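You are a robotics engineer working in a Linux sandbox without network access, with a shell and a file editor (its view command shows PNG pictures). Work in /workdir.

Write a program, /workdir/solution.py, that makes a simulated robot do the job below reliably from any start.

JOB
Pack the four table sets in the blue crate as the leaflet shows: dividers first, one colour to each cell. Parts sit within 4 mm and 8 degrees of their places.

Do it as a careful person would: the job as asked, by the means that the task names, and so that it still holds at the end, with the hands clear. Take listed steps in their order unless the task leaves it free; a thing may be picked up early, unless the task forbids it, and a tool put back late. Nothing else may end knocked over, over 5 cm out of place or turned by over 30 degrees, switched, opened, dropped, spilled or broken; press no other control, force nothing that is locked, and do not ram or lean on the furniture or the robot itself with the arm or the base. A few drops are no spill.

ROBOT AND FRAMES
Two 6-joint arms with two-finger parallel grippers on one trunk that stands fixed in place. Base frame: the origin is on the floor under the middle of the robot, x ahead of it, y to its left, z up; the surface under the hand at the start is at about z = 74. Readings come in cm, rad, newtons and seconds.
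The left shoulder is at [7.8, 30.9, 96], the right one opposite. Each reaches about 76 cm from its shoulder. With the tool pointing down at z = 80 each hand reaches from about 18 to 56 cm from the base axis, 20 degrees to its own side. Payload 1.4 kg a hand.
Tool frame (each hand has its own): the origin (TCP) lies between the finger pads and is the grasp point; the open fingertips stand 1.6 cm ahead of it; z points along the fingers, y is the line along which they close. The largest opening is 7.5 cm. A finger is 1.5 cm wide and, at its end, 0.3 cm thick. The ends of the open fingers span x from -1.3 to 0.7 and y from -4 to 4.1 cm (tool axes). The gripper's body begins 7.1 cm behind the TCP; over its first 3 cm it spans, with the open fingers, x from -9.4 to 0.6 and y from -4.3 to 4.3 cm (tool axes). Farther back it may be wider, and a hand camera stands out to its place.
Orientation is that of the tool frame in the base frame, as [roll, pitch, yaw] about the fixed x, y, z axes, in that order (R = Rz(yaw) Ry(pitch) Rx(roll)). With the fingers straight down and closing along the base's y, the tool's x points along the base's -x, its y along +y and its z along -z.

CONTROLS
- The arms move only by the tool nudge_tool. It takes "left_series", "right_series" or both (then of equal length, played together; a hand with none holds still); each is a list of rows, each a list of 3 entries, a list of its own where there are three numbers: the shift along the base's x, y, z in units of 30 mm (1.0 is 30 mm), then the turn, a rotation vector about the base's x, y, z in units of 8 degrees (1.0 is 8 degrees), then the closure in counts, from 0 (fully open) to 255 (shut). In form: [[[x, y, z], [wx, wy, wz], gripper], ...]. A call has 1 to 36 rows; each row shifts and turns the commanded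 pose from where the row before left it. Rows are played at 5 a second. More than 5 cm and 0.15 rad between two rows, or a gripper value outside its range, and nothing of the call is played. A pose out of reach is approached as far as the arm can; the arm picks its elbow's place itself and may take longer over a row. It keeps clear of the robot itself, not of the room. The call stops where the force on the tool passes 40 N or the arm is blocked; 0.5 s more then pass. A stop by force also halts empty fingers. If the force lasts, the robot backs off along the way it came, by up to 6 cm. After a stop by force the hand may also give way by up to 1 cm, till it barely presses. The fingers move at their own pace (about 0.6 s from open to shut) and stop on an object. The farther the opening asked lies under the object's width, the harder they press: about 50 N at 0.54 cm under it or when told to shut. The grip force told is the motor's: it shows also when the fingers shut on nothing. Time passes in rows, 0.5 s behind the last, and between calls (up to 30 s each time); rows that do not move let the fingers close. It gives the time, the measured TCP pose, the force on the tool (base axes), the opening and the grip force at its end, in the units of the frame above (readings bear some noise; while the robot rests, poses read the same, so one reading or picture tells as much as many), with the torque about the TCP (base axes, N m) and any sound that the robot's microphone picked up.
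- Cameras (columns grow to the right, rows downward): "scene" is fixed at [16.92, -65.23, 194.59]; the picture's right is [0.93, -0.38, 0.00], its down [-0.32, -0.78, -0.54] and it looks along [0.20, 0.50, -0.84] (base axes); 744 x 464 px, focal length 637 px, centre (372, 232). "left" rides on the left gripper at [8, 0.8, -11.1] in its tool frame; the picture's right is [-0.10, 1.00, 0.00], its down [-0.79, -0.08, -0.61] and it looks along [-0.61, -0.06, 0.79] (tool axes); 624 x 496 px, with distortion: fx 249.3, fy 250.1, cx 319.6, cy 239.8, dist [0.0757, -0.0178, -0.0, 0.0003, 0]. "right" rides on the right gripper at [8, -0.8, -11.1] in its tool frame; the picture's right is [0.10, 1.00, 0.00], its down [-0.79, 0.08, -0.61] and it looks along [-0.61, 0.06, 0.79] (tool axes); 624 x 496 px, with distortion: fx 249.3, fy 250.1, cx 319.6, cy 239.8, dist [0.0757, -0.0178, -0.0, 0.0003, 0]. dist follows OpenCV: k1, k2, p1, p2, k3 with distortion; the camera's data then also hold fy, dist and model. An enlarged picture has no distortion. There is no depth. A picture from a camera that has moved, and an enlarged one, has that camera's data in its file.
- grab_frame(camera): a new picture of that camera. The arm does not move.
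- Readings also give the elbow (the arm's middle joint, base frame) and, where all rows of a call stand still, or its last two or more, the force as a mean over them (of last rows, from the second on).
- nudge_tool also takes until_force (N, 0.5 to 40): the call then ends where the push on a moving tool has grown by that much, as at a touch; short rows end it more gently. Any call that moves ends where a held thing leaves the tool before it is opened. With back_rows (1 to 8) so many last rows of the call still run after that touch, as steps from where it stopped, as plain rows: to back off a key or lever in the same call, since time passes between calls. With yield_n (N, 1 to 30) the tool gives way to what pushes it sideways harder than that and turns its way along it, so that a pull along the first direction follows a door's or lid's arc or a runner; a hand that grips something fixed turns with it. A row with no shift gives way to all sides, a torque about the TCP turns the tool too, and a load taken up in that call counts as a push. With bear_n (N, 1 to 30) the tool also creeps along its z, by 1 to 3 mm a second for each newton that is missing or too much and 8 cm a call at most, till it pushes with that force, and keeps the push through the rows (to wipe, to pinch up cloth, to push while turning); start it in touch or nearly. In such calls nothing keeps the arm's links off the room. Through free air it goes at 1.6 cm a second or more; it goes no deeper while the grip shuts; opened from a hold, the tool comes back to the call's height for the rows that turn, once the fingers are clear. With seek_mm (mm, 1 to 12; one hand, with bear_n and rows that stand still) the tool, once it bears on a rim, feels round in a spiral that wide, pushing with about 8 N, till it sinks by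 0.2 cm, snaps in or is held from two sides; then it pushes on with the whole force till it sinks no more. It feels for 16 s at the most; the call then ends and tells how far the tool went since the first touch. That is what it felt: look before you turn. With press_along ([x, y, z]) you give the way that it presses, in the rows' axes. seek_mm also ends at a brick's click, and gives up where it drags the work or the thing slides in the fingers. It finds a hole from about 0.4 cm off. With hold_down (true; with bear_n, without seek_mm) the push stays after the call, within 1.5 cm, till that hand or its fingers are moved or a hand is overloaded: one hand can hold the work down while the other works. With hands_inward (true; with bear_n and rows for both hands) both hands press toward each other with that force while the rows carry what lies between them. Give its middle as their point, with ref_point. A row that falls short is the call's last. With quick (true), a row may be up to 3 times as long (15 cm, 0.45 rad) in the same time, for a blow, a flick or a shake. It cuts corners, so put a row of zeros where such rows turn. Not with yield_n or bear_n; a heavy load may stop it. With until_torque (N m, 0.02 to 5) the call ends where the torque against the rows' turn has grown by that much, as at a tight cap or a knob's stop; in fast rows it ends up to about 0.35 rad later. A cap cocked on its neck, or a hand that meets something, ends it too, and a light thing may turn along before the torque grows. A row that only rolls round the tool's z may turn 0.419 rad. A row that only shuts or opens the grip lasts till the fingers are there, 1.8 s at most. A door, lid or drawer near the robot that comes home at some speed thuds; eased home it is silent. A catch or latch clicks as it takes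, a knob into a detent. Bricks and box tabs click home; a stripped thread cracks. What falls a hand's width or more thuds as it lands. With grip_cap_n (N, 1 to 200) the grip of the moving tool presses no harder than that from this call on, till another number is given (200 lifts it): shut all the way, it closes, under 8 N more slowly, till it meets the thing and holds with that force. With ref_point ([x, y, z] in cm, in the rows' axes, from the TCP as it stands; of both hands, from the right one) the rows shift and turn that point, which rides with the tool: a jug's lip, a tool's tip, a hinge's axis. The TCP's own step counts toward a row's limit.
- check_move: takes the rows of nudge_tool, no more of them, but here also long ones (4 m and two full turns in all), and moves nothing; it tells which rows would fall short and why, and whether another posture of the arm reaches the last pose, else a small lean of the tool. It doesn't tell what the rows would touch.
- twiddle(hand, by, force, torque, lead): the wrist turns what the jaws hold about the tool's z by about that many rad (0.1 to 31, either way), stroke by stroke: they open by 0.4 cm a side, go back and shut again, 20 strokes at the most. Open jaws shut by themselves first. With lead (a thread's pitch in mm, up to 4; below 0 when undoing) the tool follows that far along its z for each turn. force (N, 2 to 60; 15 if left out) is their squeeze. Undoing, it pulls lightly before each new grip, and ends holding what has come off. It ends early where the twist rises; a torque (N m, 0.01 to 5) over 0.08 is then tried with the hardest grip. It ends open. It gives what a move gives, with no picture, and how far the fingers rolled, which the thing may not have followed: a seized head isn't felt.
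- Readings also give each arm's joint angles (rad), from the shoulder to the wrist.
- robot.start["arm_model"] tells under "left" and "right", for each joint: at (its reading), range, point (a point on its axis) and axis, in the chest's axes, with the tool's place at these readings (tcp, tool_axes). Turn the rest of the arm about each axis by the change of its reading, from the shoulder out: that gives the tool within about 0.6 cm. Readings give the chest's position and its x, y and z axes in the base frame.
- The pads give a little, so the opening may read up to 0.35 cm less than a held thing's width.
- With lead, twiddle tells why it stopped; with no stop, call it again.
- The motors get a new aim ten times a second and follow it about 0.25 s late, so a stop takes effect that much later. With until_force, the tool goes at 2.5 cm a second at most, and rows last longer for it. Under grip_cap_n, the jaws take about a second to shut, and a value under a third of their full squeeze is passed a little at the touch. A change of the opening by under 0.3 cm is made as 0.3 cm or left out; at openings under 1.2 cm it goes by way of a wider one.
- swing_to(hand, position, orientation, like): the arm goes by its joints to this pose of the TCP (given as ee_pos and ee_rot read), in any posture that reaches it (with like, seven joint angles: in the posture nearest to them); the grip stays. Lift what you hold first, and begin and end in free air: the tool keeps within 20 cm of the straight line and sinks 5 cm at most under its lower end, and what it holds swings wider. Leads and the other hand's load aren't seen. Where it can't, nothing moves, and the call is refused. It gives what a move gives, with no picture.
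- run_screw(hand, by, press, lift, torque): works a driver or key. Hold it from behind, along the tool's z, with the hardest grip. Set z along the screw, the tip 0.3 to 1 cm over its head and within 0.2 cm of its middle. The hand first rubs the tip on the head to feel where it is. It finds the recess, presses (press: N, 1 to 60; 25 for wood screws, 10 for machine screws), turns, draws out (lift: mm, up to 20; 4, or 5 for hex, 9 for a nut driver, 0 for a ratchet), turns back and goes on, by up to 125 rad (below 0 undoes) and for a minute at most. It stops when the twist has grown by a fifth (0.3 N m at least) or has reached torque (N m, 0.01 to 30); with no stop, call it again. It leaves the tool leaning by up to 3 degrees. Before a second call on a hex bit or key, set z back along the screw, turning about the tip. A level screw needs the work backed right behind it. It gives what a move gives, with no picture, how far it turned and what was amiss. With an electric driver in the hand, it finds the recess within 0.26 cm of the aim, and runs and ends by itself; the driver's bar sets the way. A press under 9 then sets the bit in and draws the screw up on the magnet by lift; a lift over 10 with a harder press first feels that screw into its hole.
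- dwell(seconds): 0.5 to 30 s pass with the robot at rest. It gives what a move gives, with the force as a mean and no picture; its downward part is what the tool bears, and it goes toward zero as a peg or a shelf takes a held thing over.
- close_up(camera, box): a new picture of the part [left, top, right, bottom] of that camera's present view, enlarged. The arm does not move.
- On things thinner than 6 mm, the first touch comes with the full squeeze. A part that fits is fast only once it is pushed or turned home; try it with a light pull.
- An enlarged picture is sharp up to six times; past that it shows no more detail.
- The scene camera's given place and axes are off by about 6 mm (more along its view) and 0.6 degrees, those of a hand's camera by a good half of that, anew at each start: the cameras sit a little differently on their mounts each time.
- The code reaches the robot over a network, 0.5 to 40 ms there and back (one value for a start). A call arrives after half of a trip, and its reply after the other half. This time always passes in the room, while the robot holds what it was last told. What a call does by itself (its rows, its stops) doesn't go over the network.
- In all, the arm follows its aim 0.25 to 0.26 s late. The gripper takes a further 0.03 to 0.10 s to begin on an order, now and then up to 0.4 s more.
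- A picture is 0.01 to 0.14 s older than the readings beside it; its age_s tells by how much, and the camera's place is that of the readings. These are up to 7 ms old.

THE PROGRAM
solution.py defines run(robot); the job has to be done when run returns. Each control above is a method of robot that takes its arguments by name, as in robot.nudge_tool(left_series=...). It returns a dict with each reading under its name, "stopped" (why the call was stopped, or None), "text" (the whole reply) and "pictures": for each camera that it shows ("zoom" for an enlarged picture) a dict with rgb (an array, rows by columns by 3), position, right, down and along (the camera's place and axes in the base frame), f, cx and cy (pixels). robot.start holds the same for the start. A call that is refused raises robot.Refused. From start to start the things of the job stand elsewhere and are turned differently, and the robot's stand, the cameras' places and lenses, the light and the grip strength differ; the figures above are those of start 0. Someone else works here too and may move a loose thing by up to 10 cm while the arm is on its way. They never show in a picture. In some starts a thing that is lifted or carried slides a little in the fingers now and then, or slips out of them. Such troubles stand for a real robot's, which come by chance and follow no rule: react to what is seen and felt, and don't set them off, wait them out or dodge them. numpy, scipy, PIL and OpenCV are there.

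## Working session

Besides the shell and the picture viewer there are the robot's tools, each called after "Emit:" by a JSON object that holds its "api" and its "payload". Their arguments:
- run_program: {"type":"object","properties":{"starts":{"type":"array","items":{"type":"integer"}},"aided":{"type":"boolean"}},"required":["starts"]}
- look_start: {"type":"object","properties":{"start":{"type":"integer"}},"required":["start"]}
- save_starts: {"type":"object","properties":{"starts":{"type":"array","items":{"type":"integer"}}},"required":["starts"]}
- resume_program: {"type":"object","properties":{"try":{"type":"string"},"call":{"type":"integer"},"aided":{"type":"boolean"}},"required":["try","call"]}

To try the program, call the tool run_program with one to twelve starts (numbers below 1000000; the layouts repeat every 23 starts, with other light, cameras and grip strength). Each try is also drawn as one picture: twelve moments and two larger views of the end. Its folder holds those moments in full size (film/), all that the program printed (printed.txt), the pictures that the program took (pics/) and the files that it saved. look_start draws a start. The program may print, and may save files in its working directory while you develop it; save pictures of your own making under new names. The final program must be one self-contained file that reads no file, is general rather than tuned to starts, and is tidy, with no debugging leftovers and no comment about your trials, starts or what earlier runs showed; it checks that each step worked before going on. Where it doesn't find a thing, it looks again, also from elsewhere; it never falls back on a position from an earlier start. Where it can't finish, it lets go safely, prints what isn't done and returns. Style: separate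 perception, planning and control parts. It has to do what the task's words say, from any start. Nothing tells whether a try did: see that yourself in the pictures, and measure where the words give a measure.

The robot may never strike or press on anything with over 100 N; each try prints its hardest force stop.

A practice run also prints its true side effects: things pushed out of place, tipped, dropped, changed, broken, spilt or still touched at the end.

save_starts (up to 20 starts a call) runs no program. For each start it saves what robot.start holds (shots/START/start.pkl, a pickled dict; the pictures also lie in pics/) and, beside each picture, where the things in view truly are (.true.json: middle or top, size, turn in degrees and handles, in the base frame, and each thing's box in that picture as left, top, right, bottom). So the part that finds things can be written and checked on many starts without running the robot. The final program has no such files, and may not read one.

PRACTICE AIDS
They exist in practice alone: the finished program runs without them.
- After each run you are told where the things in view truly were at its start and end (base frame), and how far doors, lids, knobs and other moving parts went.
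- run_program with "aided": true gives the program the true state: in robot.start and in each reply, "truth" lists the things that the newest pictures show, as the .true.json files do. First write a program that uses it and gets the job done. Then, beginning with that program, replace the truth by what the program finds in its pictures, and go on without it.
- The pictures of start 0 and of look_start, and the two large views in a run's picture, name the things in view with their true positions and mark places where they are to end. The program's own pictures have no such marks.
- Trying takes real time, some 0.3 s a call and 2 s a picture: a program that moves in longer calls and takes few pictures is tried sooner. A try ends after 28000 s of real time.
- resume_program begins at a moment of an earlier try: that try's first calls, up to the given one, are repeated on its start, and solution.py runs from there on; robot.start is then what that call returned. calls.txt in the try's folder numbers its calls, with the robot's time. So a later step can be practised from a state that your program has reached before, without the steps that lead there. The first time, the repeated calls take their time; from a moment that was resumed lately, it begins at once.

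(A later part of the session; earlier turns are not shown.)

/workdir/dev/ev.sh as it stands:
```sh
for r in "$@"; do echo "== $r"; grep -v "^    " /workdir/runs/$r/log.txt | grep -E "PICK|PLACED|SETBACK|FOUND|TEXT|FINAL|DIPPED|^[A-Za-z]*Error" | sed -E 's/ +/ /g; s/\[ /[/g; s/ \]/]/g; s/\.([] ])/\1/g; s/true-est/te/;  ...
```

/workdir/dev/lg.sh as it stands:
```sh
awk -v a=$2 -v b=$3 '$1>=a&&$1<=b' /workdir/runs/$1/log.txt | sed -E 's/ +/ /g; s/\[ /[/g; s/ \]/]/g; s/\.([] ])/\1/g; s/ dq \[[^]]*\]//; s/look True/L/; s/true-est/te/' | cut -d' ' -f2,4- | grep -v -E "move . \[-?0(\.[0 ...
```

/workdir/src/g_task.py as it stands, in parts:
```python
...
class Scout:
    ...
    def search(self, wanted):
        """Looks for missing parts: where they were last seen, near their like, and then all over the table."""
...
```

Emit:
{"api": "run_program", "payload": {"starts": [56,73,83,66], "aided": true}}

```text
start 56: the program ran to its end; ended at 999 s after 660 calls; force stops 0; side effects: none; picture: runs/022_start56/film.png
truly, at the start (base frame, cm): blue crate middle [49.5, 7.0, 76.3], turned -90.0 degrees; yellow divider middle [62.8, -23.8, 76.5], turned -90.0 degrees; red divider middle [66.1, -23.8, 76.5], turned -90.0 degrees; white side dish middle [39.7, 44.2, 75.6], turned -90.0 degrees; white soup bowl middle [40.8, -14.2, 76.7], turned -90.0 degrees; white tasting cup middle [62.5, 48.5, 77.2], turned -90.0 degrees; white soup spoon middle [39.3, -36.5, 80.7], turned -90.0 degrees; green side dish middle [37.1, 32.3, 75.6], turned -90.0 degrees; green soup bowl middle [40.8, -26.0, 76.7], turned -90.0 degrees; green tasting cup middle [62.5, 40.7, 77.2], turned -90.0 degrees; green soup spoon middle [44.9, -36.5, 80.7], turned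 -90.0 degrees; white side dish middle [52.2, 44.2, 75.6], turned -90.0 degrees; white soup bowl middle [53.0, -26.1, 76.7], turned -90.0 degrees; white tasting cup middle [62.5, 25.1, 77.2], turned -90.0 degrees; white soup spoon middle [50.5, -36.5, 80.7], turned -90.0 degrees; green side dish middle [52.2, 30.7, 75.6], turned -90.0 degrees
truly, at the end (base frame, cm): blue crate middle [49.5, 7.0, 76.3], turned -90.0 degrees; yellow divider middle [49.5, 7.0, 76.5], turned -90.0 degrees; red divider middle [49.5, 7.0, 76.5], turned -180.0 degrees; white side dish middle [43.2, 13.4, 75.6], turned -157.0 degrees; white soup bowl middle [55.9, 0.6, 77.2], turned -73.0 degrees; white tasting cup middle [43.2, 13.2, 78.5], turned -89.0 degrees; white soup spoon middle [38.1, 18.3, 80.7], turned 45.0 degrees; green side dish middle [43.1, 0.6, 75.6], turned -81.0 degrees; green soup bowl middle [55.8, 13.5, 77.2], turned -29.0 degrees; green tasting cup middle [55.8, 13.5, 78.5], turned -59.0 degrees; green soup spoon middle [38.2, -4.3, 80.7], turned 135.0 degrees; white side dish middle [55.9, 0.5, 75.6], turned -74.0 degrees; white soup bowl middle [42.9, 13.5, 77.2], turned 14.0 degrees; white tasting cup middle [55.8, 0.4, 78.5], turned -105.0 degrees; white soup spoon middle [60.8, -4.3, 80.7], turned -138.0 degrees; green side dish middle [56.1, 13.4, 75.6], turned -58.0 degrees
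All parts are packed.
real 1691 s cpu 60

start 73: the program ran to its end; ended at 1210 s after 806 calls; force stops 0; side effects: none; picture: runs/022_start73/film.png
truly, at the start (base frame, cm): blue crate middle [48.9, 22.3, 76.3], turned -90.0 degrees; yellow divider middle [62.0, -9.1, 76.5], turned -89.0 degrees; red divider middle [65.3, -9.1, 76.5], turned -89.0 degrees; white side dish middle [39.7, 59.2, 75.6], turned -90.0 degrees; white soup bowl middle [39.8, -0.1, 76.7], turned -89.0 degrees; white tasting cup middle [62.5, 63.5, 77.2], turned -90.0 degrees; white soup spoon middle [38.8, -22.5, 80.7], turned -89.0 degrees; green side dish middle [39.7, 45.7, 75.6], turned -90.0 degrees; green soup bowl middle [40.1, -11.9, 76.7], turned -89.0 degrees; green tasting cup middle [62.5, 55.7, 77.2], turned -90.0 degrees; green soup spoon middle [44.4, -22.3, 80.7], turned -89.0 degrees; white side dish middle [52.2, 59.2, 75.6], turned -90.0 degrees; white soup bowl middle [52.3, -11.7, 76.7], turned -89.0 degrees; white tasting cup middle [62.5, 40.1, 77.2], turned -90.0 degrees; white soup spoon middle [50.0, -22.2, 80.7], turned -89.0 degrees; green side dish middle [52.2, 45.7, 75.6], turned -90.0 degrees
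truly, at the end (base frame, cm): blue crate middle [52.0, 44.7, 76.3], turned -91.0 degrees; yellow divider middle [52.0, 44.6, 76.5], turned -91.0 degrees; red divider middle [52.0, 44.6, 76.5], turned -1.0 degrees; white side dish middle [58.3, 38.2, 75.6], turned -88.0 degrees; white soup bowl middle [45.5, 51.1, 77.2], turned 163.0 degrees; white tasting cup middle [45.6, 51.2, 78.5], turned -105.0 degrees; green side dish middle [45.2, 38.1, 75.6], turned -69.0 degrees; green soup bowl middle [58.6, 51.2, 77.2], turned -98.0 degrees; green tasting cup middle [45.4, 38.2, 78.5], turned -107.0 degrees; green soup spoon middle [40.5, 33.4, 80.7], turned 134.0 degrees; white side dish middle [45.5, 51.2, 75.6], turned -72.0 degrees; white soup bowl middle [58.4, 38.1, 77.2], turned -104.0 degrees; white tasting cup middle [58.3, 38.1, 78.5], turned -61.0 degrees; white soup spoon middle [64.8, 7.0, 74.8], turned -128.0 degrees; green side dish middle [58.4, 50.9, 75.6], turned -90.0 degrees; green soup bowl middle [45.5, 38.2, 77.2], turned -120.0 degrees
Setback: the right hand has met something.
Setback: the right hand has met something.
Setback: the right hand has met something.
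Setback: the right hand has met something.
on.py", line 2181, in <lambda>
    orig = getattr(cls, name); setattr(cls, name, lambda *a, **k: f(orig, *a, **k))
                                                                  ~^^^^^^^^^^^^^^^
  File "solution.py", line 2242, in _
    if _S['sb'] > _MAXSB: raise RuntimeError('too many setbacks')
                          ^^^^^^^^^^^^^^^^^^^^^^^^^^^^^^^^^^^^^^^
RuntimeError: too many setbacks

real 2157 s cpu 83

start 83: the program ran to its end; ended at 1270 s after 820 calls; force stops 0; side effects: sets right is still touched; sets spoon1 does not stay where it was left; sets right does not stay where it was left; sets spoon2 does not stay where it was left; picture: runs/022_start83/film.png
truly, at the start (base frame, cm): blue crate middle [49.5, 12.0, 76.3], turned -90.0 degrees; yellow divider middle [61.5, -19.0, 76.5], turned -90.0 degrees; red divider middle [64.8, -19.0, 76.5], turned -90.0 degrees; white side dish middle [39.7, 49.2, 75.6], turned -90.0 degrees; white soup bowl middle [39.5, -9.5, 76.7], turned -90.0 degrees; white tasting cup middle [62.5, 53.5, 77.2], turned -90.0 degrees; white soup spoon middle [38.0, -31.8, 80.7], turned -90.0 degrees; green side dish middle [39.7, 35.7, 75.6], turned -90.0 degrees; green soup bowl middle [39.5, -21.3, 76.7], turned -90.0 degrees; green tasting cup middle [62.5, 45.7, 77.2], turned -90.0 degrees; green soup spoon middle [43.6, -31.8, 80.7], turned -90.0 degrees; white side dish middle [52.2, 49.2, 75.6], turned -90.0 degrees; white soup bowl middle [51.7, -21.3, 76.7], turned -90.0 degrees; white tasting cup middle [62.5, 30.1, 77.2], turned -90.0 degrees; white soup spoon middle [49.2, -31.8, 80.7], turned -90.0 degrees; green side dish middle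 [52.2, 35.7, 75.6], turned -90.0 degrees
truly, at the end (base frame, cm): blue crate middle [49.5, 12.3, 76.3], turned -90.0 degrees; yellow divider middle [49.4, 12.3, 76.5], turned -90.0 degrees; red divider middle [49.4, 12.3, 76.5], turned -180.0 degrees; white side dish middle [56.0, 5.9, 75.6], turned -76.0 degrees; white soup bowl middle [42.3, 19.5, 77.2], turned -36.0 degrees; white tasting cup middle [56.8, 7.0, 78.5], turned -118.0 degrees; green side dish middle [43.1, 5.7, 75.6], turned -164.0 degrees; green soup bowl middle [42.5, 5.5, 77.2], turned 39.0 degrees; green tasting cup middle [42.5, 5.4, 78.5], turned -47.0 degrees; green soup spoon middle [70.4, 23.4, 90.6], turned 93.0 degrees; white side dish middle [42.9, 18.8, 75.6], turned -176.0 degrees; white soup bowl middle [56.5, 6.7, 77.2], turned 22.0 degrees; white tasting cup middle [42.6, 19.7, 78.5], turned -70.0 degrees; white soup spoon middle [65.2, 22.7, 92.7], turned 91.0 degrees; green side dish middle [55.8, 18.7, 75.6], turned -89.0 degrees; green soup bowl middle [56.0, 18.8, 77.2], turned 0.0 degrees
Setback: the right hand has met something.
Setback: the right arm was stopped: stopped in row 29 (right hand): the arm was blocked (hand on something outside); the commanded pose is now the measured one.
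Setback: the right arm was stopped: stopped in row 11 (right hand): the held thing left the tool; the commanded pose is now the measured one.
Setback: the green spoon is not where it was.
on.py", line 2181, in <lambda>
    orig = getattr(cls, name); setattr(cls, name, lambda *a, **k: f(orig, *a, **k))
                                                                  ~^^^^^^^^^^^^^^^
  File "solution.py", line 2242, in _
    if _S['sb'] > _MAXSB: raise RuntimeError('too many setbacks')
                          ^^^^^^^^^^^^^^^^^^^^^^^^^^^^^^^^^^^^^^^
RuntimeError: too many setbacks

real 2176 s cpu 77

start 66: the program ran to its end; ended at 1425 s after 976 calls; force stops 0; side effects: none; picture: runs/022_start66/film.png
truly, at the start (base frame, cm): blue crate middle [49.5, 22.0, 76.3], turned -90.0 degrees; yellow divider middle [61.5, -9.0, 76.5], turned -90.0 degrees; red divider middle [64.8, -9.0, 76.5], turned -90.0 degrees; white side dish middle [39.7, 59.2, 75.6], turned -90.0 degrees; white soup bowl middle [39.5, 0.5, 76.7], turned -90.0 degrees; white tasting cup middle [62.5, 63.5, 77.2], turned -90.0 degrees; white soup spoon middle [38.0, -21.8, 80.7], turned -90.0 degrees; green side dish middle [38.7, 42.3, 75.6], turned 96.0 degrees; green soup bowl middle [39.5, -11.3, 76.7], turned -90.0 degrees; green tasting cup middle [62.5, 55.7, 77.2], turned -90.0 degrees; green soup spoon middle [43.6, -21.8, 80.7], turned -90.0 degrees; white side dish middle [52.2, 59.2, 75.6], turned -90.0 degrees; white soup bowl middle [51.7, -11.3, 76.7], turned -90.0 degrees; white tasting cup middle [62.5, 40.1, 77.2], turned -90.0 degrees; white soup spoon middle [49.2, -21.8, 80.7], turned -90.0 degrees; green side dish middle [52.2, 45.7,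 75.6], turned -90.0 degrees
truly, at the end (base frame, cm): blue crate middle [49.5, 22.0, 76.3], turned -90.0 degrees; yellow divider middle [49.5, 22.1, 76.5], turned -90.0 degrees; red divider middle [49.5, 22.0, 76.5], turned 0.0 degrees; white side dish middle [56.1, 15.8, 75.6], turned -106.0 degrees; white soup bowl middle [43.0, 28.7, 77.2], turned -95.0 degrees; white tasting cup middle [43.0, 28.4, 78.5], turned 149.0 degrees; white soup spoon middle [38.1, 33.4, 80.7], turned 46.0 degrees; green side dish middle [56.0, 28.7, 75.6], turned 122.0 degrees; green soup bowl middle [55.7, 28.6, 77.2], turned -54.0 degrees; green tasting cup middle [43.1, 15.5, 78.5], turned -46.0 degrees; green soup spoon middle [60.8, 33.3, 80.7], turned -43.0 degrees; white side dish middle [42.9, 28.5, 75.6], turned -75.0 degrees; white soup bowl middle [56.0, 15.7, 77.2], turned -139.0 degrees; white tasting cup middle [56.1, 15.4, 78.5], turned -149.0 degrees; white soup spoon middle [60.8, 10.6, 80.7], turned -135.0 degrees; green side dish middle [42.8, 15.6, 75.6], turned -90.0 degrees
Setback: the green spoon does not go into its pocket.
All parts are packed.
real 2492 s cpu 85
```

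```bash
cd /workdir; for r in runs/022_*; do echo == $r; grep -E "SETBACK|FINAL|TEXT [^e]|Error" $r/log.txt | cut -c1-260; done
```

```text
== runs/022_start56
 660  999.2 FINAL ydiv:0.15/1 rdiv:0.13/1 gdis:0.38/1 wdis:0.16/1 wdis:0.50/1 gdis:0.28/1 gbow:0.38/1 wbow:0.23/1 wbow:0.36/1 gbow:0.27/1 gcup:0.30/2 wcup:0.49/1 wcup:0.68/1 gcup:0.45/1 gspo:0.26/1 wspo:0.35/1 wspo:0.59/1 gspo:0.34/1
== runs/022_start66
 808 1161.8 SETBACK the green spoon does not go into its pocket
 976 1424.8 FINAL ydiv:0.19/1 rdiv:0.13/1 gdis:0.50/1 wdis:0.75/1 wdis:0.35/1 gdis:0.51/1 gbow:0.66/2 wbow:0.38/1 wbow:0.62/1 gbow:0.71/3 gcup:0.24/1 wcup:0.36/1 wcup:0.32/1 gcup:0.33/2 gspo:0.28/2 wspo:0.53/1 wspo:0.30/2 gspo:0.17/1
== runs/022_start73
 770 1136.5 SETBACK the right hand has met something
 773 1144.7 SETBACK the right hand has met something
 776 1153.3 SETBACK the right hand has met something
 779 1161.8 SETBACK the right hand has met something
 806 1209.7 SETBACK the fingers missed the white spoon
    if _S['sb'] > _MAXSB: raise RuntimeError('too many setbacks')
RuntimeError: too many setbacks
== runs/022_start83
 116  189.0 SETBACK the right hand has met something
 735 1074.7 TEXT stopped in row 29 (right hand): the arm was blocked (hand on something outside); the commanded pose is now the measured one ['stops so far: 1', 'stopped in row 29 (right hand): the arm was blocked (hand on something outside); the commanded pos
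 735 1074.7 SETBACK the right arm was stopped: stopped in row 29 (right hand): the arm was blocked (hand on something outside); the commanded pose is now the measured one
 738 1079.5 TEXT stopped in row 11 (right hand): the held thing left the tool; the commanded pose is now the measured one ['stops so far: 1', 'stopped in row 11 (right hand): the held thing left the tool; the commanded pose is now the measured one']
 738 1079.5 SETBACK the right arm was stopped: stopped in row 11 (right hand): the held thing left the tool; the commanded pose is now the measured one
 758 1127.8 SETBACK the green spoon is not where it was
 820 1270.4 SETBACK the fingers missed the white spoon
    if _S['sb'] > _MAXSB: raise RuntimeError('too many setbacks')
RuntimeError: too many setbacks
```

```bash
cd /workdir; sh dev/ev.sh 022_start73 | grep -E "spo|SETB" | cut -c1-200;  sh dev/ev.sh 022_start83 | grep -E "spo|SETB|div" | cut -c1-200; sh dev/lg.sh 022_start73 755 772 170; echo; sh dev/lg.sh 022_start83 722 738 170
```

```text
643 PICK gspo11 r c1.8 off-0.8 tilt20 lean0 elbow1.44 | 669 PLACED gspo11 [0.4 0.4 -0.1] tilt1.0 misfit0.58 
670 PICK gspo11 l c0.0 off0.3 tilt43 lean-3 elbow2.38 | 697 PLACED gspo11 [0.2 -0 0] tilt0.4 misfit0.37 
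698 PICK gspo10 l c0.1 off0.3 tilt62 lean-3 elbow1.03 | 731 PLACED gspo10 [-0.5 0.5 0.1] tilt1.5 misfit0.57 te [-0.7 -2.2 -0] tilt2/2
732 PICK gspo10 l c1.8 off0.6 tilt5 lean0 elbow1.95 | 757 PLACED gspo10 [0.4 -0.8 -0.1] tilt0.5 misfit0.27 te [1 -0.4 0.1] tilt0/0
758 PICK wspo16 r c0.0 off0.3 tilt62 lean3 elbow1.73 | 770 SETBACK the right hand has met something
773 SETBACK the right hand has met something
776 SETBACK the right hand has met something
779 SETBACK the right hand has met something
797 PLACED wspo16 [-2.9 -0.4 -5.3] tilt15.4 misfit5.06 
797 PICK wspo16 r c0.5 off0.3 tilt62 lean16 elbow1.41 | 806 SETBACK the fingers missed the white spoon
46 PICK ydiv4 r c1.9 off-2.7 tilt35 lean-7 elbow0.94 | 108 PLACED ydiv4 [0.4 0.1 0.2] tilt0.1 misfit0.10 te [-0.3 -0.1 -0.2] tilt0/0
109 PICK rdiv17 r c6.5 off-5.4 tilt35 lean-12 elbow0.72 | 116 SETBACK the right hand has met something
118 PICK rdiv17 r c7.0 off-5.4 tilt35 lean-15 elbow0.84 | 154 PLACED rdiv17 [0.2 0.3 0.2] tilt0.2 misfit0.08 te [-1.1 -0.3 -0.2] tilt0/0
586 PICK wspo8 r c0.0 off0.3 tilt6 lean-3 elbow2.12 | 614 PLACED wspo8 [0.2 -0 0] tilt0.5 misfit0.13 te [-0 0.5 0] tilt0/0
614 PICK wspo8 r c1.0 off0.3 tilt43 lean3 elbow1.35 | 655 PLACED wspo8 [-1.1 -1 -0] tilt0.9 misfit0.21 te [0.1 0.8 0.1] tilt1/1
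656 PICK gspo13 r c0.7 off0.4 tilt10 lean3 elbow1.18 | 691 PLACED gspo13 [-0.3 0 0.2] tilt1.2 misfit0.35 
692 PICK gspo13 l c0.0 off0.3 tilt33 lean-3 elbow2.03 | 722 PLACED gspo13 [0.9 0.4 0.1] tilt0.3 misfit0.29 
724 PICK wspo10 r c0.1 off0.3 tilt43 lean-3 elbow1.77 | 735 TEXT stopped in row 29 (right hand): the arm was blocked (hand on something outside); the commanded pose is now the measured one ['stops so 
735 SETBACK the right arm was stopped: stopped in row 29 (right hand): the arm was blocked (hand on something outside); the commanded pose is now the measured one
738 SETBACK the right arm was stopped: stopped in row 11 (right hand): the held thing left the tool; the commanded pose is now the measured one
753 PICK gspo14 r c0.0 off0.3 tilt6 lean-3 elbow1.85 | 758 SETBACK the green spoon is not where it was
767 FOUND 18 {('spoon', 'green'): 1}
775 FOUND 18 {('spoon', 'green'): 1}
782 FOUND 18 {('spoon', 'green'): 1}
791 FOUND 18 {('spoon', 'green'): 1}
799 FOUND 18 {('spoon', 'green'): 1}
807 FOUND 18 {('spoon', 'green'): 1}
808 PICK wspo18 l c1.3 off0.4 tilt10 lean-3 elbow2.37 | 820 SETBACK the fingers missed the white spoon
755 move l [-0.1 0.16 5.99] miss [0.8 0.3 -1.3] F [-1 -1 -5] 6.4
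757 L l:96/97,56/62 r:83/85,67/72 | d [0.3 0.8 -0.1 0.5 0.2 2.1] te [1 -0.4 0.1] tilt 0/0 
757 PLACED gspo10 [0.4 -0.8 -0.1] tilt 0.5 misfit 0.27 te [1 -0.4 0.1] tilt 0/0
758 move l [4.35 13.92 15.32] miss [0.5 -0.2 -1] F [6 1 4] 7.48
758 PICK wspo16 right cost 0.0 [47.01 -23.7 74.45] off 0.3 tilt 62 lean 3 elbow 1.73
759 move r [20.01 -7.43 -9.47] miss [0.8 -0.4 0.7] F [-6 4 0] 4.0
760 L r:88/110,46/47 | d [3.6 2 0.2 0.1 0.5 -4.5] te [-1.4 -0.9 -0] tilt 4/3 
761 move r [0.16 0.25 -6.07] miss [1.8 -0.4 0.8] F [0 -2 3] 4.0
763 L r:79/95,51/73 s:0/0,0/0 | d [0.4 -0.9 0.3 -0.1 0.2 -0.2] te [-2.2 0.7 -0.2] tilt 4/3 
767 move r [-0.23 0.03 -0.76] miss [0.4 0.5 1] F [-2 0 3] 4.0
768 grip 0 -> 0.95 58.8
769 move r [-0.03 0.03 6.37] miss [-1.5 -1.5 -17.9] F [0 0 -9] 0.92
769 PUT wspo16 [11.05 -11.05 0.4] cost 3.2 elbow 1.02
770 move r [12.75 34.11 2.15] miss [10.8 -54.5 -30.7] F [-10 -18 2] 1.92
770 SETBACK the right hand has met something
772 move r [-0.02 -0.07 6.49] miss [-19.2 -13.3 -33.3] F [1 -5 -7] 1.27
772 PUT wspo16 [11.05 -11.05 0.4] cost 3.2 elbow 1.04

722 L l:54/64,56/59 r:60/65,65/74 | d [0.9 -0.3 0.1 0.3 -0.1 -2.2] 
722 PLACED gspo13 [0.9 0.4 0.1] tilt 0.3 misfit 0.29 
724 move l [-33.14 20.8 7.58] miss [1.4 -0.6 -1.3] F [0 2 2] 7.49
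724 PICK wspo10 right cost 0.1 [45.35 -33.03 74.24] off 0.3 tilt 43 lean -3 elbow 1.77
726 move r [-9.55 -14.08 -19.25] miss [1.6 -0.7 0.4] F [8 1 0] 3.99
727 L r:0/0,45/66 | d [-2.5 2.2 -0.2 -0.1 0.9 -4.3] te [4.7 2.5 2.1] tilt 4/1 
728 move r [-0.44 0.05 -6.32] miss [1.4 0.9 0.1] F [1 -1 3] 3.99
730 L r:0/0,57/84 s:0/0,0/0 | d [0.4 0.6 -0.4 0.1 0.5 -0.2] te [2.5 2.6 2.6] tilt 4/2 
732 move r [-0.23 -0.03 -0.74] miss [1 -0.1 0.2] F [0 0 3] 3.99
733 grip 0 -> 0.91 52.3
734 move r [-0.03 -0.04 6.49] miss [-5.7 -1.1 -18.4] F [0 0 -10] 0.87
734 PUT wspo10 [-11.05 11.05 0.4] cost 1.9 elbow 1.01
735 TEXT stopped in row 29 (right hand): the arm was blocked (hand on something outside); the commanded pose is now the measured one ['stops so far: 1', 'stopped in row 2
735 SETBACK the right arm was stopped: stopped in row 29 (right hand): the arm was blocked (hand on something outside); the commanded pose is now the measured one
736 PUT wspo10 [-11.05 11.05 0.4] cost 1.9 elbow 1.01
738 TEXT stopped in row 11 (right hand): the held thing left the tool; the commanded pose is now the measured one ['stops so far: 1', 'stopped in row 11 (right hand): the
738 SETBACK the right arm was stopped: stopped in row 11 (right hand): the held thing left the tool; the commanded pose is now the measured one
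```

View /workdir/runs/022_start73/film.png

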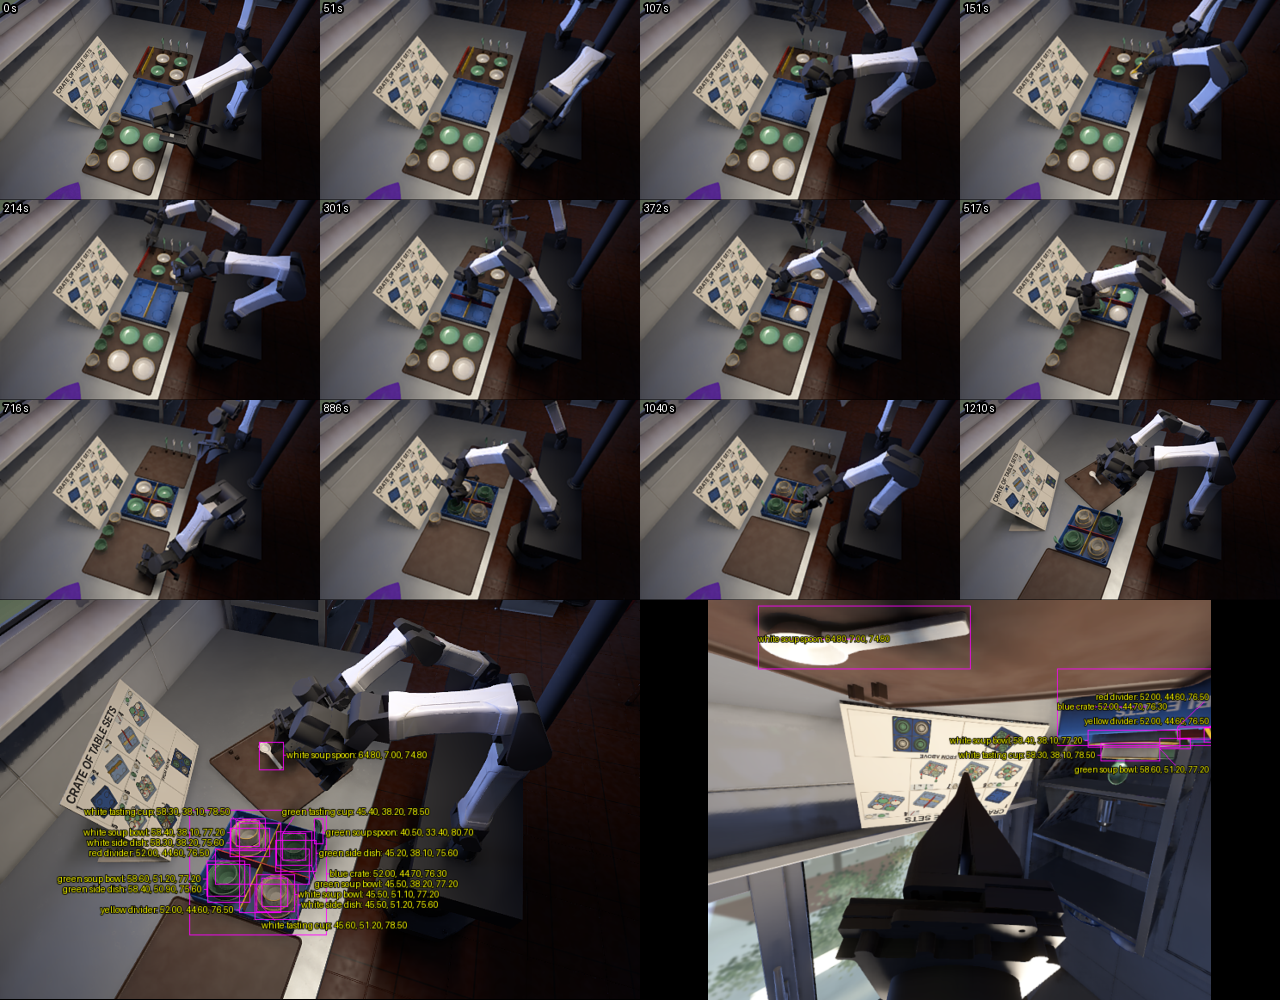

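```bash
cd /workdir; cat > dev/lifts.py <<'E'
import sys,re
kind=sys.argv[1]
for f in sys.argv[2:]:
    L=[re.sub(r' +',' ',l.strip()).replace('[ ','[').replace(' ]',']') for l in open(f+'/log.txt')]
    for i,l in enumerate(L):
        if re.search('PICK .'+kind,l):
            j=next((k for k in range(i,min(len(L),i+25)) if 'grip 0 ' in L[k]),None)
            if not j or j+8>len(L): continue
            lk=[x for x in L[i:j] if 'look' in x][-1]; t=re.search(r'tilt (\S+)',lk)
            nx=next((x for x in L[j:j+8] if 'look' in x),''); d=re.search(r'd (\[[^]]*\])',nx)
            mv=[]
            for x in L[j+1:j+6]:
                if 'move' not in x: break
                mv.append(x.split('miss')[1])
            print(f[-6:],l.split()[0],l.split()[3],l.split()[4][0],re.search(r'\[(\S+)\.\S* (\S+)\.',l).groups(),re.search(r'tilt \S+ lean \S+',l)[0].replace('tilt ','t').replace(' lean ',' l'),t and t[1],*mv,d and d[1])
E
python3 dev/lifts.py spo runs/020* runs/021* runs/022* | tr -d "'" ; python3 dev/lifts.py div runs/022* | grep " r " | tr -d "'"
```

```text
tart16 53 wspo9 r (49, -17) t35 l-2 2/2  [-2.5 -0.9 -1.6] dq [-1 -2 8 2 -3 -3] F [0 -1 -4] 3.6 [-4.9 2.1 -0.1 1.1 3.3 -3.]
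tart16 80 wspo9 l (44, 16) t50 l-0 0/0  [1.1 0.8 -0.3] dq [-5 -2 2 -8 -4 -6] F [0 0 -4] 3.56 [0. -0.8 0.1 -0.4 -0.8 1.7]
tart16 120 gspo7 r (54, -17) t35 l-1 None  [0.2 -1.1 -2.2] dq [-3 4 2 -4 -4 -5] F [-1 0 -4] 3.54 [-3.2 1.7 1.4 0.7 1.3 -1.]
tart16 149 gspo7 l (44, 16) t50 l-0 None  [0.7 0. -0.3] dq [-3 2 -4 1 -5 0] F [1 0 -3] 3.54 [-0.2 -1.6 0.4 -1. 1.3 -0.8]
tart16 178 wspo11 l (38, -17) t35 l-1 3/2  [-1.9 0.7 -5.7] dq [1 10 1 4 -2 -1] F [-9 8 -3] 0.92 [-0.7 1.3 0.1 1.4 0.1 -0.8]
start3 63 wspo7 r (27, -36) t6 l0 3/1  [-1.1 0.7 -1.4] dq [2 1 5 -1 1 1] F [0 -1 -3] 0.92 [-0.3 -2.8 -0.1 -0.2 0. -0.4]
start3 93 wspo7 l (28, -3) t6 l-2 4/4  [-6.3 -3.2 -16.5] dq [-3 25 27 -33 -51 -3] F [0 1 -10] 0.94 [2.2 17.5 -2.5 8.1 -1.6 -0.6]
tart54 473 gspo14 r (35, -32) t20 l-3 3/2  [1. -1.2 0.4] dq [-4 -2 1 -6 0 -2] F [0 1 -3] 0.93 [-1.2 0.2 2.7 -1.3 1.5 1.7]
tart54 501 gspo14 l (28, 0) t33 l0 0/0  [2.1 -1.5 1.5] dq [-1 3 -10 0 -1 4] F [-1 0 -5] 3.55 [0.6 1.1 -1.2 0.7 2.3 0.9]
tart54 532 wspo13 r (30, -32) t20 l3 3/3  [2. 0.3 0.8] dq [1 -6 2 -11 -2 8] F [0 0 -4] 0.93 [-1.1 -2.6 1.6 -0.5 0.4 1.1]
tart54 570 wspo13 l (28, 0) t6 l-3 1/1  [1.1 0.4 -0.3] dq [-3 10 -13 12 1 1] F [0 1 -3] 0.93 [1. -0.9 -1.7 0.1 -0.6 0.3]
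tart54 599 wspo11 r (41, -32) t33 l3 3/3  [0.4 -0. -0.1] dq [-1 -8 11 -13 -3 0] F [0 0 -5] 0.89 [0.3 -5.9 0.9 -1.6 -0.2 -0.8]
tart54 627 gspo15 r (47, -32) t6 l3 None  [0.1 -0.2 2.1] dq [0 -11 10 -10 2 5] F [0 -1 -4] 0.93 [-0.7 -3.4 1.1 -2.4 0.3 0.8]
tart56 496 gspo11 r (54, -37) t20 l0 None  [0.1 -0.3 3.2] dq [1 -12 8 -7 6 1] F [-1 1 -5] 3.54 [-2.1 -0.1 2.2 0.4 -0.9 -3.8]
tart56 524 gspo11 l (38, -4) t43 l-3 None  [-1.3 3.2 -2.7] dq [-3 0 5 8 0 0] F [-2 0 -5] 0.92 [-0.6 0.1 -0.1 -1. 0.4 -0.2]
tart56 550 wspo13 r (48, -37) t10 l3 5/3  [0.8 -0.5 2.3] dq [-1 -8 3 -5 -1 -2] F [-2 0 -4] 0.92 [-0.9 -2.6 2.9 -1.3 0.3 2.3]
tart56 578 wspo13 r (38, -4) t43 l3 0/1  [0.7 -0.4 -0.1] dq [-2 3 -4 4 -1 4] F [0 0 -4] 0.9 [-0.7 3.3 0.6 0.9 0.4 1.8]
tart56 604 wspo16 r (37, -36) t43 l-3 5/2  [2.9 0.7 1.5] dq [2 6 -14 6 -1 2] F [2 0 -4] 0.92 [-1.1 -5.3 -1.1 -2.4 0.9 -0.5]
tart56 631 gspo9 r (42, -36) t6 l-3 5/5  [2.1 0. 0.5] dq [2 3 -7 -1 0 1] F [-1 1 -4] 0.86 [1.6 -1.2 5.9 -3.2 -0.4 1.2]
tart66 666 gspo16 r (52, -23) t20 l0 None  [-1.2 0.7 -1.2] dq [1 -2 8 -4 -1 1] F [-1 0 -5] 3.5 [-11.9 -0.3 3.5 -0.4 5.1 -5.3]
tart66 703 gspo16 l (39, 10) t5 l0 None  [0.6 -1. 0.2] dq [0 14 -20 16 -3 0] F [-1 0 -4] 3.55 [0.5 -1.7 -1.3 -0.6 0.4 -0.5]
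tart66 742 gspo9 l (42, -23) t62 l-3 5/10  [1.4 -0.1 -3.3] dq [-1 23 -40 31 2 -1] F [-1 1 -4] 0.73 [-2.7 6.5 -5.5 -8.9 1.6 4.4]
tart66 836 wspo12 r (47, -23) t62 l3 5/4  [-0.7 -2.6 -2.1] dq [-4 7 -7 14 10 -11] F [-1 -1 -4] 0.88 [-0.2 -3. -0.4 -0.1 -0. -0.6]
tart66 866 wspo10 l (36, -23) t52 l-3 5/5  [-0.7 -1.4 -3.4] dq [4 21 -33 26 4 -2] F [-2 0 -4] 0.94 [-1.4 -6. -1.3 -5.4 1.3 0.2]
tart66 938 wspo10 l (39, 32) t6 l-3 2/3  [-2.5 -3. -0.5] dq [9 -1 4 7 2 3] F [-1 -1 -5] 0.92 [0.6 0. 5. -1.8 -0.7 -1.3]
tart73 643 gspo11 r (52, -23) t20 l0 None  [0.4 1.4 2.1] dq [3 -1 -7 6 3 4] F [-2 0 -5] 3.59 [-3.6 0.6 0.1 0.4 1.1 -0.5]
tart73 670 gspo11 l (37, 11) t43 l-3 None  [-0.3 0.3 -2.7] dq [-1 9 -2 1 -2 2] F [-1 0 -5] 0.92 [-0.8 -0.7 -0.5 -0.7 0.3 -0.]
tart73 698 gspo10 l (41, -23) t62 l-3 5/3  [3.1 -0.4 5.5] dq [-4 5 -27 15 -3 0] F [6 -7 -3] 0.86 [-0.3 3.5 -0.1 3.8 0.1 -1.5]
tart73 732 gspo10 l (37, 33) t5 l0 2/1  [0.2 -0.2 -1.1] dq [0 4 -1 0 -2 -1] F [0 0 -4] 3.59 [-2.3 -2.1 -1.3 -1.5 -0.1 -2.1]
tart73 758 wspo16 r (47, -23) t62 l3 4/3  [-1.5 -1.5 -17.9] dq [9 22 16 -20 46 -20] F [0 0 -9] 0.92 None
tart73 797 wspo16 r (59, 10) t62 l16 None None
tart83 586 wspo8 r (33, -32) t6 l-3 4/3  [-0.3 -0.3 -0.5] dq [-1 -2 5 -4 1 1] F [-1 -1 -4] 0.91 [-0.6 1.2 0. -0.3 0.9 1.7]
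tart83 614 wspo8 r (36, 0) t43 l3 0/1  [1.4 -0.9 2.1] dq [-5 -6 1 -2 -3 -2] F [-1 -2 -4] 0.91 [-1.1 0.7 1.1 0.9 0.6 -0.1]
tart83 656 gspo13 r (51, -33) t10 l3 None  [-0.1 0.6 0.6] dq [0 -10 14 -11 -4 -3] F [0 -2 -4] 0.91 [-0.5 -0.6 2.8 1. 0.5 2.1]
tart83 692 gspo13 l (36, 0) t33 l-3 None  [-2.3 3.1 -6.5] dq [-3 11 3 11 -5 -5] F [0 0 -5] 0.87 [0.5 0.7 0.1 0.2 -0.7 0.5]
tart83 724 wspo10 r (45, -33) t43 l-3 4/2  [-5.7 -1.1 -18.4] dq [0 35 20 -10 2 10] F [0 0 -10] 0.87 None
tart83 808 wspo18 l (28, 43) t10 l-3 None None
tart56 51 ydiv15 r (63, -23) t35 l-14 0/0  [7.3 -0.3 -1.4] dq [1 8 -6 -32 1 9] F [-12 3 0] 0.22  [-0.3 -4.1 -1.1] dq [-7 0 4 -1 3 -3] F [-2 0 -4] 0.2 [2.7 -0. -0.4 -0. -0.4 0.]
tart56 84 rdiv17 r (65, -24) t22 l-18 0/1  [13.2 -2.2 0.] dq [-2 -7 24 -75 2 4] F [-11 0 0] 0.22  [0.2 -0.5 1.] dq [0 -23 42 -25 1 -3] F [-1 -1 -4] 0.2 [0.1 0. -2.3 0. -0. 0.1]
tart66 60 ydiv15 r (62, -9) t45 l-9 0/1  [7.3 -0.2 0.2] dq [-5 6 1 -47 -9 38] F [16 2 -5] 0.22  [1. -4.2 -3.6] dq [3 -5 11 -9 42 0] F [-1 0 -4] 0.2 [-2.3 -0.2 0.9 -0. 0.4 -0.1]
tart66 120 rdiv17 r (65, -10) t35 l-13 0/0  [4.9 -0.2 -0.1] dq [0 5 -4 -22 3 10] F [-10 0 2] 0.22  [0.4 -2.3 1.6] dq [-3 -7 8 -3 2 -9] F [-1 0 -4] 0.2 [-4.6 0.1 -6. -0. 4.8 0.1]
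tart73 45 ydiv13 r (62, -9) t45 l-12 0/0  [1.4 3.2 -0.] dq [3 4 -2 -11 -8 2] F [-12 1 1] 0.22  [0.1 -5.4 -4.9] dq [-1 2 2 3 34 1] F [-1 1 -4] 0.19 [1.1 0.1 1.3 0.1 -1.2 0.1]
tart73 105 rdiv17 r (64, -10) t35 l-17 0/0  [10.9 -2.2 0.] dq [-5 -14 40 -81 0 14] F [-2 -1 2] 0.22  [3.7 -1.2 7.4] dq [2 -32 36 -35 16 4] F [11 -1 -2] 0.19 [-2.1 0.2 -9.5 0. 4.2 0.1]
tart83 46 ydiv4 r (59, -19) t35 l-7 0/2  [1.8 -1.7 7.6] dq [-2 -16 3 -3 4 1] F [1 0 -4] 0.19 [0. 0.1 0.4 -0. -0.2 -0.]
tart83 109 rdiv17 r (62, -19) t35 l-12 0/0  [8.7 1.2 1.8] dq [-1 -1 8 -49 -13 5] F [-7 1 1] 0.23  [3.4 -4.9 10.8] dq [0 -28 11 -12 32 2] F [-2 1 -2] 0.19 [-0.7 0.2 -0.6 -0. 0.4 0.1]
tart83 118 rdiv17 r (62, -19) t35 l-15 0/0  [8.7 1.2 1.8] dq [-1 -1 8 -49 -13 5] F [-7 1 1] 0.23  [3.4 -4.9 10.8] dq [0 -28 11 -12 32 2] F [-2 1 -2] 0.19 [-0.7 0.2 -0.6 -0. 0.4 0.1]
```

```bash
cd /workdir; for k in dis bow cup; do python3 dev/lifts.py $k runs/021* runs/022* | python3 -c "
import sys,re
z=sorted(float(re.search(r' \[(\S+) (\S+) (\S+)\] dq',l)[3]) for l in sys.stdin); print(z[:4],z[-2:])"; done; sh dev/lg.sh 022_start66 742 790 150 | grep -v "^[0-9]* move . \[-\?0\.[0-9]* -\?0\.[0-9]* -\?0\.[0-3]"; for r in runs/022_*; do grep -E "PICK .(bow|cup)|DIPPED|TEXT end" $r/log.txt | sed -E 's/ +/ /g; s/\[ /[/g; s/ \]/]/g; s/\.([] ])/\1/g' | awk '/PICK/{printf "%s %s %s t%s",$1,$4,substr($5,1,1),$(NF-4)} /DIPPED held/{split($0,a,"bel"); printf " b%s",a[2]} /DIPPED open/{split($0,a,"seen"); printf " | %s",a[2]} /TEXT end/{split($0,a,"end"); print " | " a[2]}' | sed 's/seen/s/; s/lean /l/g; s/  / /g'; done | sort -k2.2,2.4 -k2.1,2.1 -s
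```

```text
[-5.7, -3.1, -3.1, -3.0] [1.7, 2.4]
[-6.0, -6.0, -4.4, -4.4] [0.9, 1.0]
[-5.1, -4.5, -4.0, -3.7] [5.3, 5.7]
742 move r [-37.64 -41.03 5.13] miss [0.6 -2.6 0.1] F [2 -3 3] 7.5
742 PICK gspo9 left cost 1.1 [42.11 -23.57 74.43] off 0.3 tilt 62 lean -3 elbow 0.92
743 move l [3.03 -34.93 -1.51] miss [4.2 -2.4 1.7] F [-12 11 0] 4.04
744 L l:0/0,44/49 | d [1.9 -2.7 -3.7 9.1 1.4 -0.1] te [-2.8 15.2 4.1] tilt 5/7 
745 move l [-0.88 -0.5 -6.76] miss [4.2 -2.5 2.4] F [-1 2 3] 4.04
747 L l:0/0,61/77 s:0/0,0/0 | d [-2.9 -0 11.9 3.1 0.8 3.2] te [-1 19.6 -7.2] tilt 5/10 
750 grip 0 -> 0.73 52.9
751 move l [-0.15 0.05 7.12] miss [1.4 -0.1 -3.3] F [-1 1 -4] 0.73
751 PUT gspo9 [11.05 11.05 0.4] cost 3.2 elbow 1.42
752 move l [18.71 57.17 -1.41] miss [-0.7 -1 1.2] F [-1 -2 2] 0.73
754 L l:16/21,47/55 r:0/0,0/0 | d [-2.7 6.5 -5.5 -8.9 1.6 4.4] te [-2.9 0.6 -1] tilt 9/9 
755 move l [1.28 -0.95 -2.12] miss [-1.5 0.4 0.9] F [-11 -3 0] 0.73
758 L s:39/39,0/0 l:29/39,54/60 r:0/0,0/0 | d [-1 -0.8 -1 -4.5 0.8 -1.3] te [0.4 -1.5 1] tilt 0/4 
762 move l [-0.33 -0.08 -1.7] miss [1.5 -0 7.8] F [-3 0 3] 0.73
763 move l [-0.16 -0.04 -0.78] miss [1.7 0.3 7.7] F [-5 0 5] 0.73
764 move l [0.42 -0.45 0.73] miss [-1.8 -1.4 -8.9] F [-11 -4 0] 0.73
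767 L s:32/32,0/0 l:37/45,54/56 r:0/0,0/0 | d [-0.1 -0.2 0.1 -0.2 -0 -0.2] te [0.1 -0.5 1.7] tilt 5/1 
774 move l [-0.17 -0.04 -0.84] miss [1.8 0.3 8.1] F [-3 0 3] 0.73
775 move l [-0.16 -0.03 -0.81] miss [2 0.3 8] F [-9 -2 4] 0.73
776 move l [-0.1 0.05 0.82] miss [-2.3 0.2 -2.8] F [0 0 -4] 0.73
779 L s:31/31,0/0 l:39/48,57/60 r:0/0,0/0 | d [0 0.1 -0.2 -0.2 -0 -0.3] te [0.3 -1.4 0.9] tilt 5/1 
782 move l [-0.26 -0.05 -1.34] miss [1.4 0.3 7.1] F [-5 0 3] 0.73
783 move l [-0.15 -0.03 -0.76] miss [1.6 0.4 7.5] F [-7 -2 4] 0.73
784 move l [-0.12 -0.08 0.88] miss [-0.1 1.1 -0.4] F [3 0 -4] 0.73
787 L s:30/30,0/0 l:41/49,55/60 r:0/0,0/0 | d [0.1 0.8 -0.1 0.4 -0 -0.1] te [0.7 -1.8 2] tilt 5/1 
790 move l [-0.3 -0.06 -1.53] miss [1.6 1 6.7] F [-3 -1 2] 0.73
209 gbow4 r t15 b [-0 -1.6 -0.2] s [0 -1.1 -0.1] l[-0.5 0.8] | [-0.1 -1.7 -0.2] l[0.4 0.8] | [0.3 -1.2 -0.2]
236 gbow4 l t15 b [1.8 0.4 -0] s [2.1 -0.3 0.7] l[-0.7 -0.6] | [2.2 -0.2 0.4] l[-0.1 0.3] | [1.8 -0.2 0]
323 gbow14 r t15 b [1.4 -0.2 -0.6] s [1.3 0.1 -0.1] l[-0.8 -0.7] | [1.5 0.3 -0.5] l[0.3 -0.3] | [1.1 -0.3 -0.1]
301 gbow8 l t15 b [1.7 0.3 0.5] s [3.2 -0.7 0.8] l[-0.7 -0.4] | [3.6 -0.7 0] l[-0.1 -0.6] | [2.7 -1.6 -0.1]
328 gbow8 l t15 b [1.2 1.5 -0] s [2.4 1.1 0.2] l[-1.2 -0.5] | [2.7 1.1 -0.3] l[-0.1 -0.5] | [2.2 0.4 -0.1]
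385 gbow13 l t15 b [0.8 1.1 -0.1] s [2.6 0.5 -0.2] l[-1.4 -0.9] | [3.1 0.5 -0.6] l[-0.5 -0.5] | [3.1 0.4 -0.1]
415 gbow13 l t15 b [0.7 -0.4 1.6] s [2.3 -1.1 1.6] l[-0.9 -0.3] | [2.7 -1 -0.5] l[-0.4 -0.5] | [2.6 -1.1 -0.1]
444 gbow13 l t15 b [0.6 0.3 0.3] s [2.3 -0.3 -0] l[-1.4 -0.6] | [2.8 -0.2 -0.5] l[-0.4 -0.6] | [2.9 -0.3 -0.1]
292 gbow5 l t15 b [0.9 -1.6 0.1] s [2.4 -2.7 0.8] l[-1.4 1.9] | [3 -3 0.2] l[0.2 0.4] | [2.3 -4.5 0.1]
319 gbow5 l t15 b [1.1 2 0.1] s [2.7 1.2 0.9] l[-1.1 0.6] | [3.7 0.9 0.5] l[0.1 -0.3] | [3.6 0 0.1]
346 gbow5 l t15 b [0.5 -0.9 0.4] s [1.4 -1.7 0.5] l[-0.4 1] | [1.5 -1.7 0.1] l[-0.1 0.6] | [1.5 -2.4 0]
435 gbow14 l t15 b [-1.4 -1.1 -0.6] s [-0.1 -1.5 -0.7] l[-0.5 -0] | [-0.4 -1.5 -0.3] l[-0.4 -0.1] | [0.3 -1.5 -0.1]
284 gbow15 l t15 b [-0.6 1 0.2] s [-0.9 0.6 0.5] l[-0.3 0.5] | [-0.8 0.5 0.5] l[-0.5 0.5] | [-1.4 0.8 0.4]
371 gbow1 r t15 b [-1.2 -3.4 0.7] s [-1.3 -3.4 0.7] l[-0.3 0.9] | [-0.7 -3.6 0.8] l[-1.2 -0.3] | [-1 -3 0.1]
405 gbow1 l t15 b [-1.7 -0.8 0.2] s [-0.8 -1.3 0.7] l[0.4 -0] | [-0.5 -1.2 0.9] l[0.1 -0.6] | [-0.3 -1.4 0.1]
381 gcup12 l t35 b [1.1 -0.2 0.9] s [0.6 0.9 1.9] l[2.8 -0.2] | [0.1 0.4 -0.4] l[1.9 -1.2] | [2 0.2 0.1]
436 gcup8 l t35 b [-0.1 -0.1 0.9] s [1.6 -0.9 0.4] l[-2.8 0.2] | [3.8 -0.9 0] l[-0.3 -0.1] | [3.2 -1.2 0.1]
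465 gcup8 l t24 b [0.7 0.9 -0.5] s [-0.5 0.2 1.3] l[4.7 -0] | [-1 0.9 1.1] l[3.1 -0.3] | [1.5 1 0.1]
540 gcup6 l t44 b [2 -2.2 0] s [0.8 -2.3 0.4] l[3.2 0.1] | [1.4 -2.2 -0.2] l[0.6 -0.3] | [2.7 -2 0.1]
574 gcup6 l t0 b [-1 1.4 1.1] s [-0.8 1.6 1.9] l[-1.2 0.6] | [-0.4 -0.3 0.3] l[-1.5 -2] | [-0.9 -0.9 -0]
604 gcup5 l t44 b [0.9 -0.4 0.2] s [1.6 -1.1 0.7] l[-0.7 -1.3] | [0.9 -0.5 0.2] l[0.2 -0.3] | [0.1 -0.7 0.1]
524 gcup4 l t44 b [-3.6 0.2 -0.3] s [-3.5 -0.1 -0.4] l[-0.7 -1.6] | [-3.2 0.8 -0.2] l[0.3 0.1] | [-3.7 1.2 -0.2]
556 gcup4 l t12 b [-0.2 0.8 -0] s [-0.8 1 0.1] l[1.6 -0.8] | [-1.1 0.1 0.4] l[1.7 0.2] | [-0.8 -0 -0.1]
585 gcup8 l t35 b [0.3 -1.4 -0.1] s [0.3 -1.2 -0.2] l[0.3 -0] | [-0.2 -1.4 -0.2] l[0.4 0.4] | [1 -1.2 -0.2]
468 gcup9 l t24 b [-1.2 1.8 0.5] s [-0.7 1.4 1.1] l[-0.2 0.7] | [0.8 -0.1 0.8] l[0.9 -1] | [1.4 -0.8 0.2]
498 gcup11 l t35 b [-1.2 0.3 0.6] s [-0.4 1.3 0.1] l[1.8 -0.3] | [0.6 0.5 -0] l[2.6 -0.2] | [3.8 -0.1 0.5]
533 gcup11 l t0 b [1.5 2.2 1.1] s [1 1.6 1.3] l[0.7 2.6] | [2.7 -0.3 0.4] l[-0.6 -0.2] | [2.8 0.2 0.2]
268 wbow7 r t15 b [0.6 0 -0.3] s [0.6 -0.1 -0.5] l[-0.3 0] | [0.8 0 -0.6] l[0.2 -0.3] | [0.9 -0.6 -0.1]
295 wbow10 l t15 b [1 -0.6 -0.2] s [1.1 -0.8 -0.1] l[-0.5 -0.2] | [1 -0.6 -0.2] l[-0.3 0.5] | [0.7 0.1 0.1]
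271 wbow14 l t35 b [0.8 0.6 0.2] s [1.6 0.4 -0.1] l[0.4 0.1] | [1.3 0.3 -0.1] l[0.3 0.1] | [1.9 0.7 0]
355 wbow11 l t15 b [0.6 0.6 1.5] s [1.8 0.2 1.1] l[-0.8 -0.5] | [2.2 0.5 -0.6] l[0.5 -0.1] | [2.1 0.2 -0.2]
263 wbow6 l t35 b [-0.7 -0.2 -0.5] s [0.6 -0.5 0.5] l[-1 0.4] | [0.5 -0.5 0.3] l[0.2 0.6] | [0.8 -1.2 -0]
373 wbow15 l t15 b [-0.2 -1.3 0.7] s [1.4 -1.7 0.5] l[-0.9 0.8] | [1.7 -2 0.1] l[0.2 -0.1] | [1.8 -2.2 0]
406 wbow15 l t15 b [0.5 -0.3 0.3] s [0.6 -0.2 0.2] l[-1.4 -0.1] | [0.5 -0 -0.1] l[-0.3 0.1] | [-0.1 0 -0.1]
254 wbow0 r t24 b [-2.1 -0.4 0.1] s [-1.9 -0.3 0] l[-0.5 -0.4] | [-2.2 -0 -0.2] l[-0.3 0.2] | [-1.9 -0.3 0.2]
314 wbow7 l t15 b [-1.7 -3.1 0.6] s [0 -3.1 1.1] l[-0.8 -0.6] | [-0.2 -2.7 0.8] l[0.2 -0.1] | [-0.1 -3.2 0.4]
342 wbow7 l t15 b [-2.2 -1.8 0.3] s [-0.8 -1.9 0.8] l[-0.5 -0.1] | [-0.6 -1.8 0.7] l[0.1 -0.1] | [-0.5 -2.1 0.3]
351 wcup6 l t35 b [-0.6 1.2 0.6] s [-1.5 0.7 0.2] l[-0.4 1.6] | [-1.2 2.3 -0.8] l[-0.4 -0.4] | [-1.5 2.3 -0.1]
407 wcup2 l t35 b [-0.1 0.4 0.2] s [-0.1 0.7 -0.2] l[0 -0.3] | [0.6 0.9 -0.4] l[0.3 0.5] | [0.9 1.3 0]
476 wcup1 l t55 b [0.4 0.9 2] s [0.1 0.7 2.7] l[0.8 -0.8] | [3 0.4 1.5] l[0.4 0] | [3 -0.2 0.1]
513 wcup1 l t12 b [-0.9 0.5 1.7] s [-0.8 1 1.5] l[-0.4 0] | [-0.7 1 -0.4] l[-0.2 -0.1] | [-0.8 0.9 -0]
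636 wcup7 l t35 b [-1 -0.5 0.2] s [-0.8 -0.8 0.2] l[-1.6 -0.1] | [-0.5 -0.7 0.2] l[-1.4 -0.5] | [-1.7 -0.3 0]
462 wcup9 l t50 b [0.5 -2.5 -0.1] s [3.6 -3.9 1.1] l[0.8 2.2] | [1.6 2 2.2] l[0.1 0.6] | [1.1 -1.7 0.1]
497 wcup9 l t12 b [0.1 1.2 0.1] s [-0.9 1.6 0.4] l[1.1 -0.2] | [-0.7 0.8 0.4] l[0.9 -0.3] | [-0.5 -0.4 0]
614 wcup7 l t35 b [-0.2 -0.4 -0] s [-0.8 -0.5 -0] l[0.3 0.7] | [-1.7 -1.1 0] l[0.7 -0.2] | [-0.9 -1.4 0.1]
433 wcup16 l t35 b [-0.1 0.2 0.7] s [0.4 0 1] l[-0.6 0.5] | [0.7 -0.5 0.5] l[-0.4 -0.3] | [-0 0.2 0.1]
559 wcup12 l t24 b [-1.9 0.2 0.5] s [-1.8 -0.9 0.4] l[-0.1 2.1] | [-1.8 2.1 0.9] l[0.7 -0.2] | [-2.3 1.2 -0]
```

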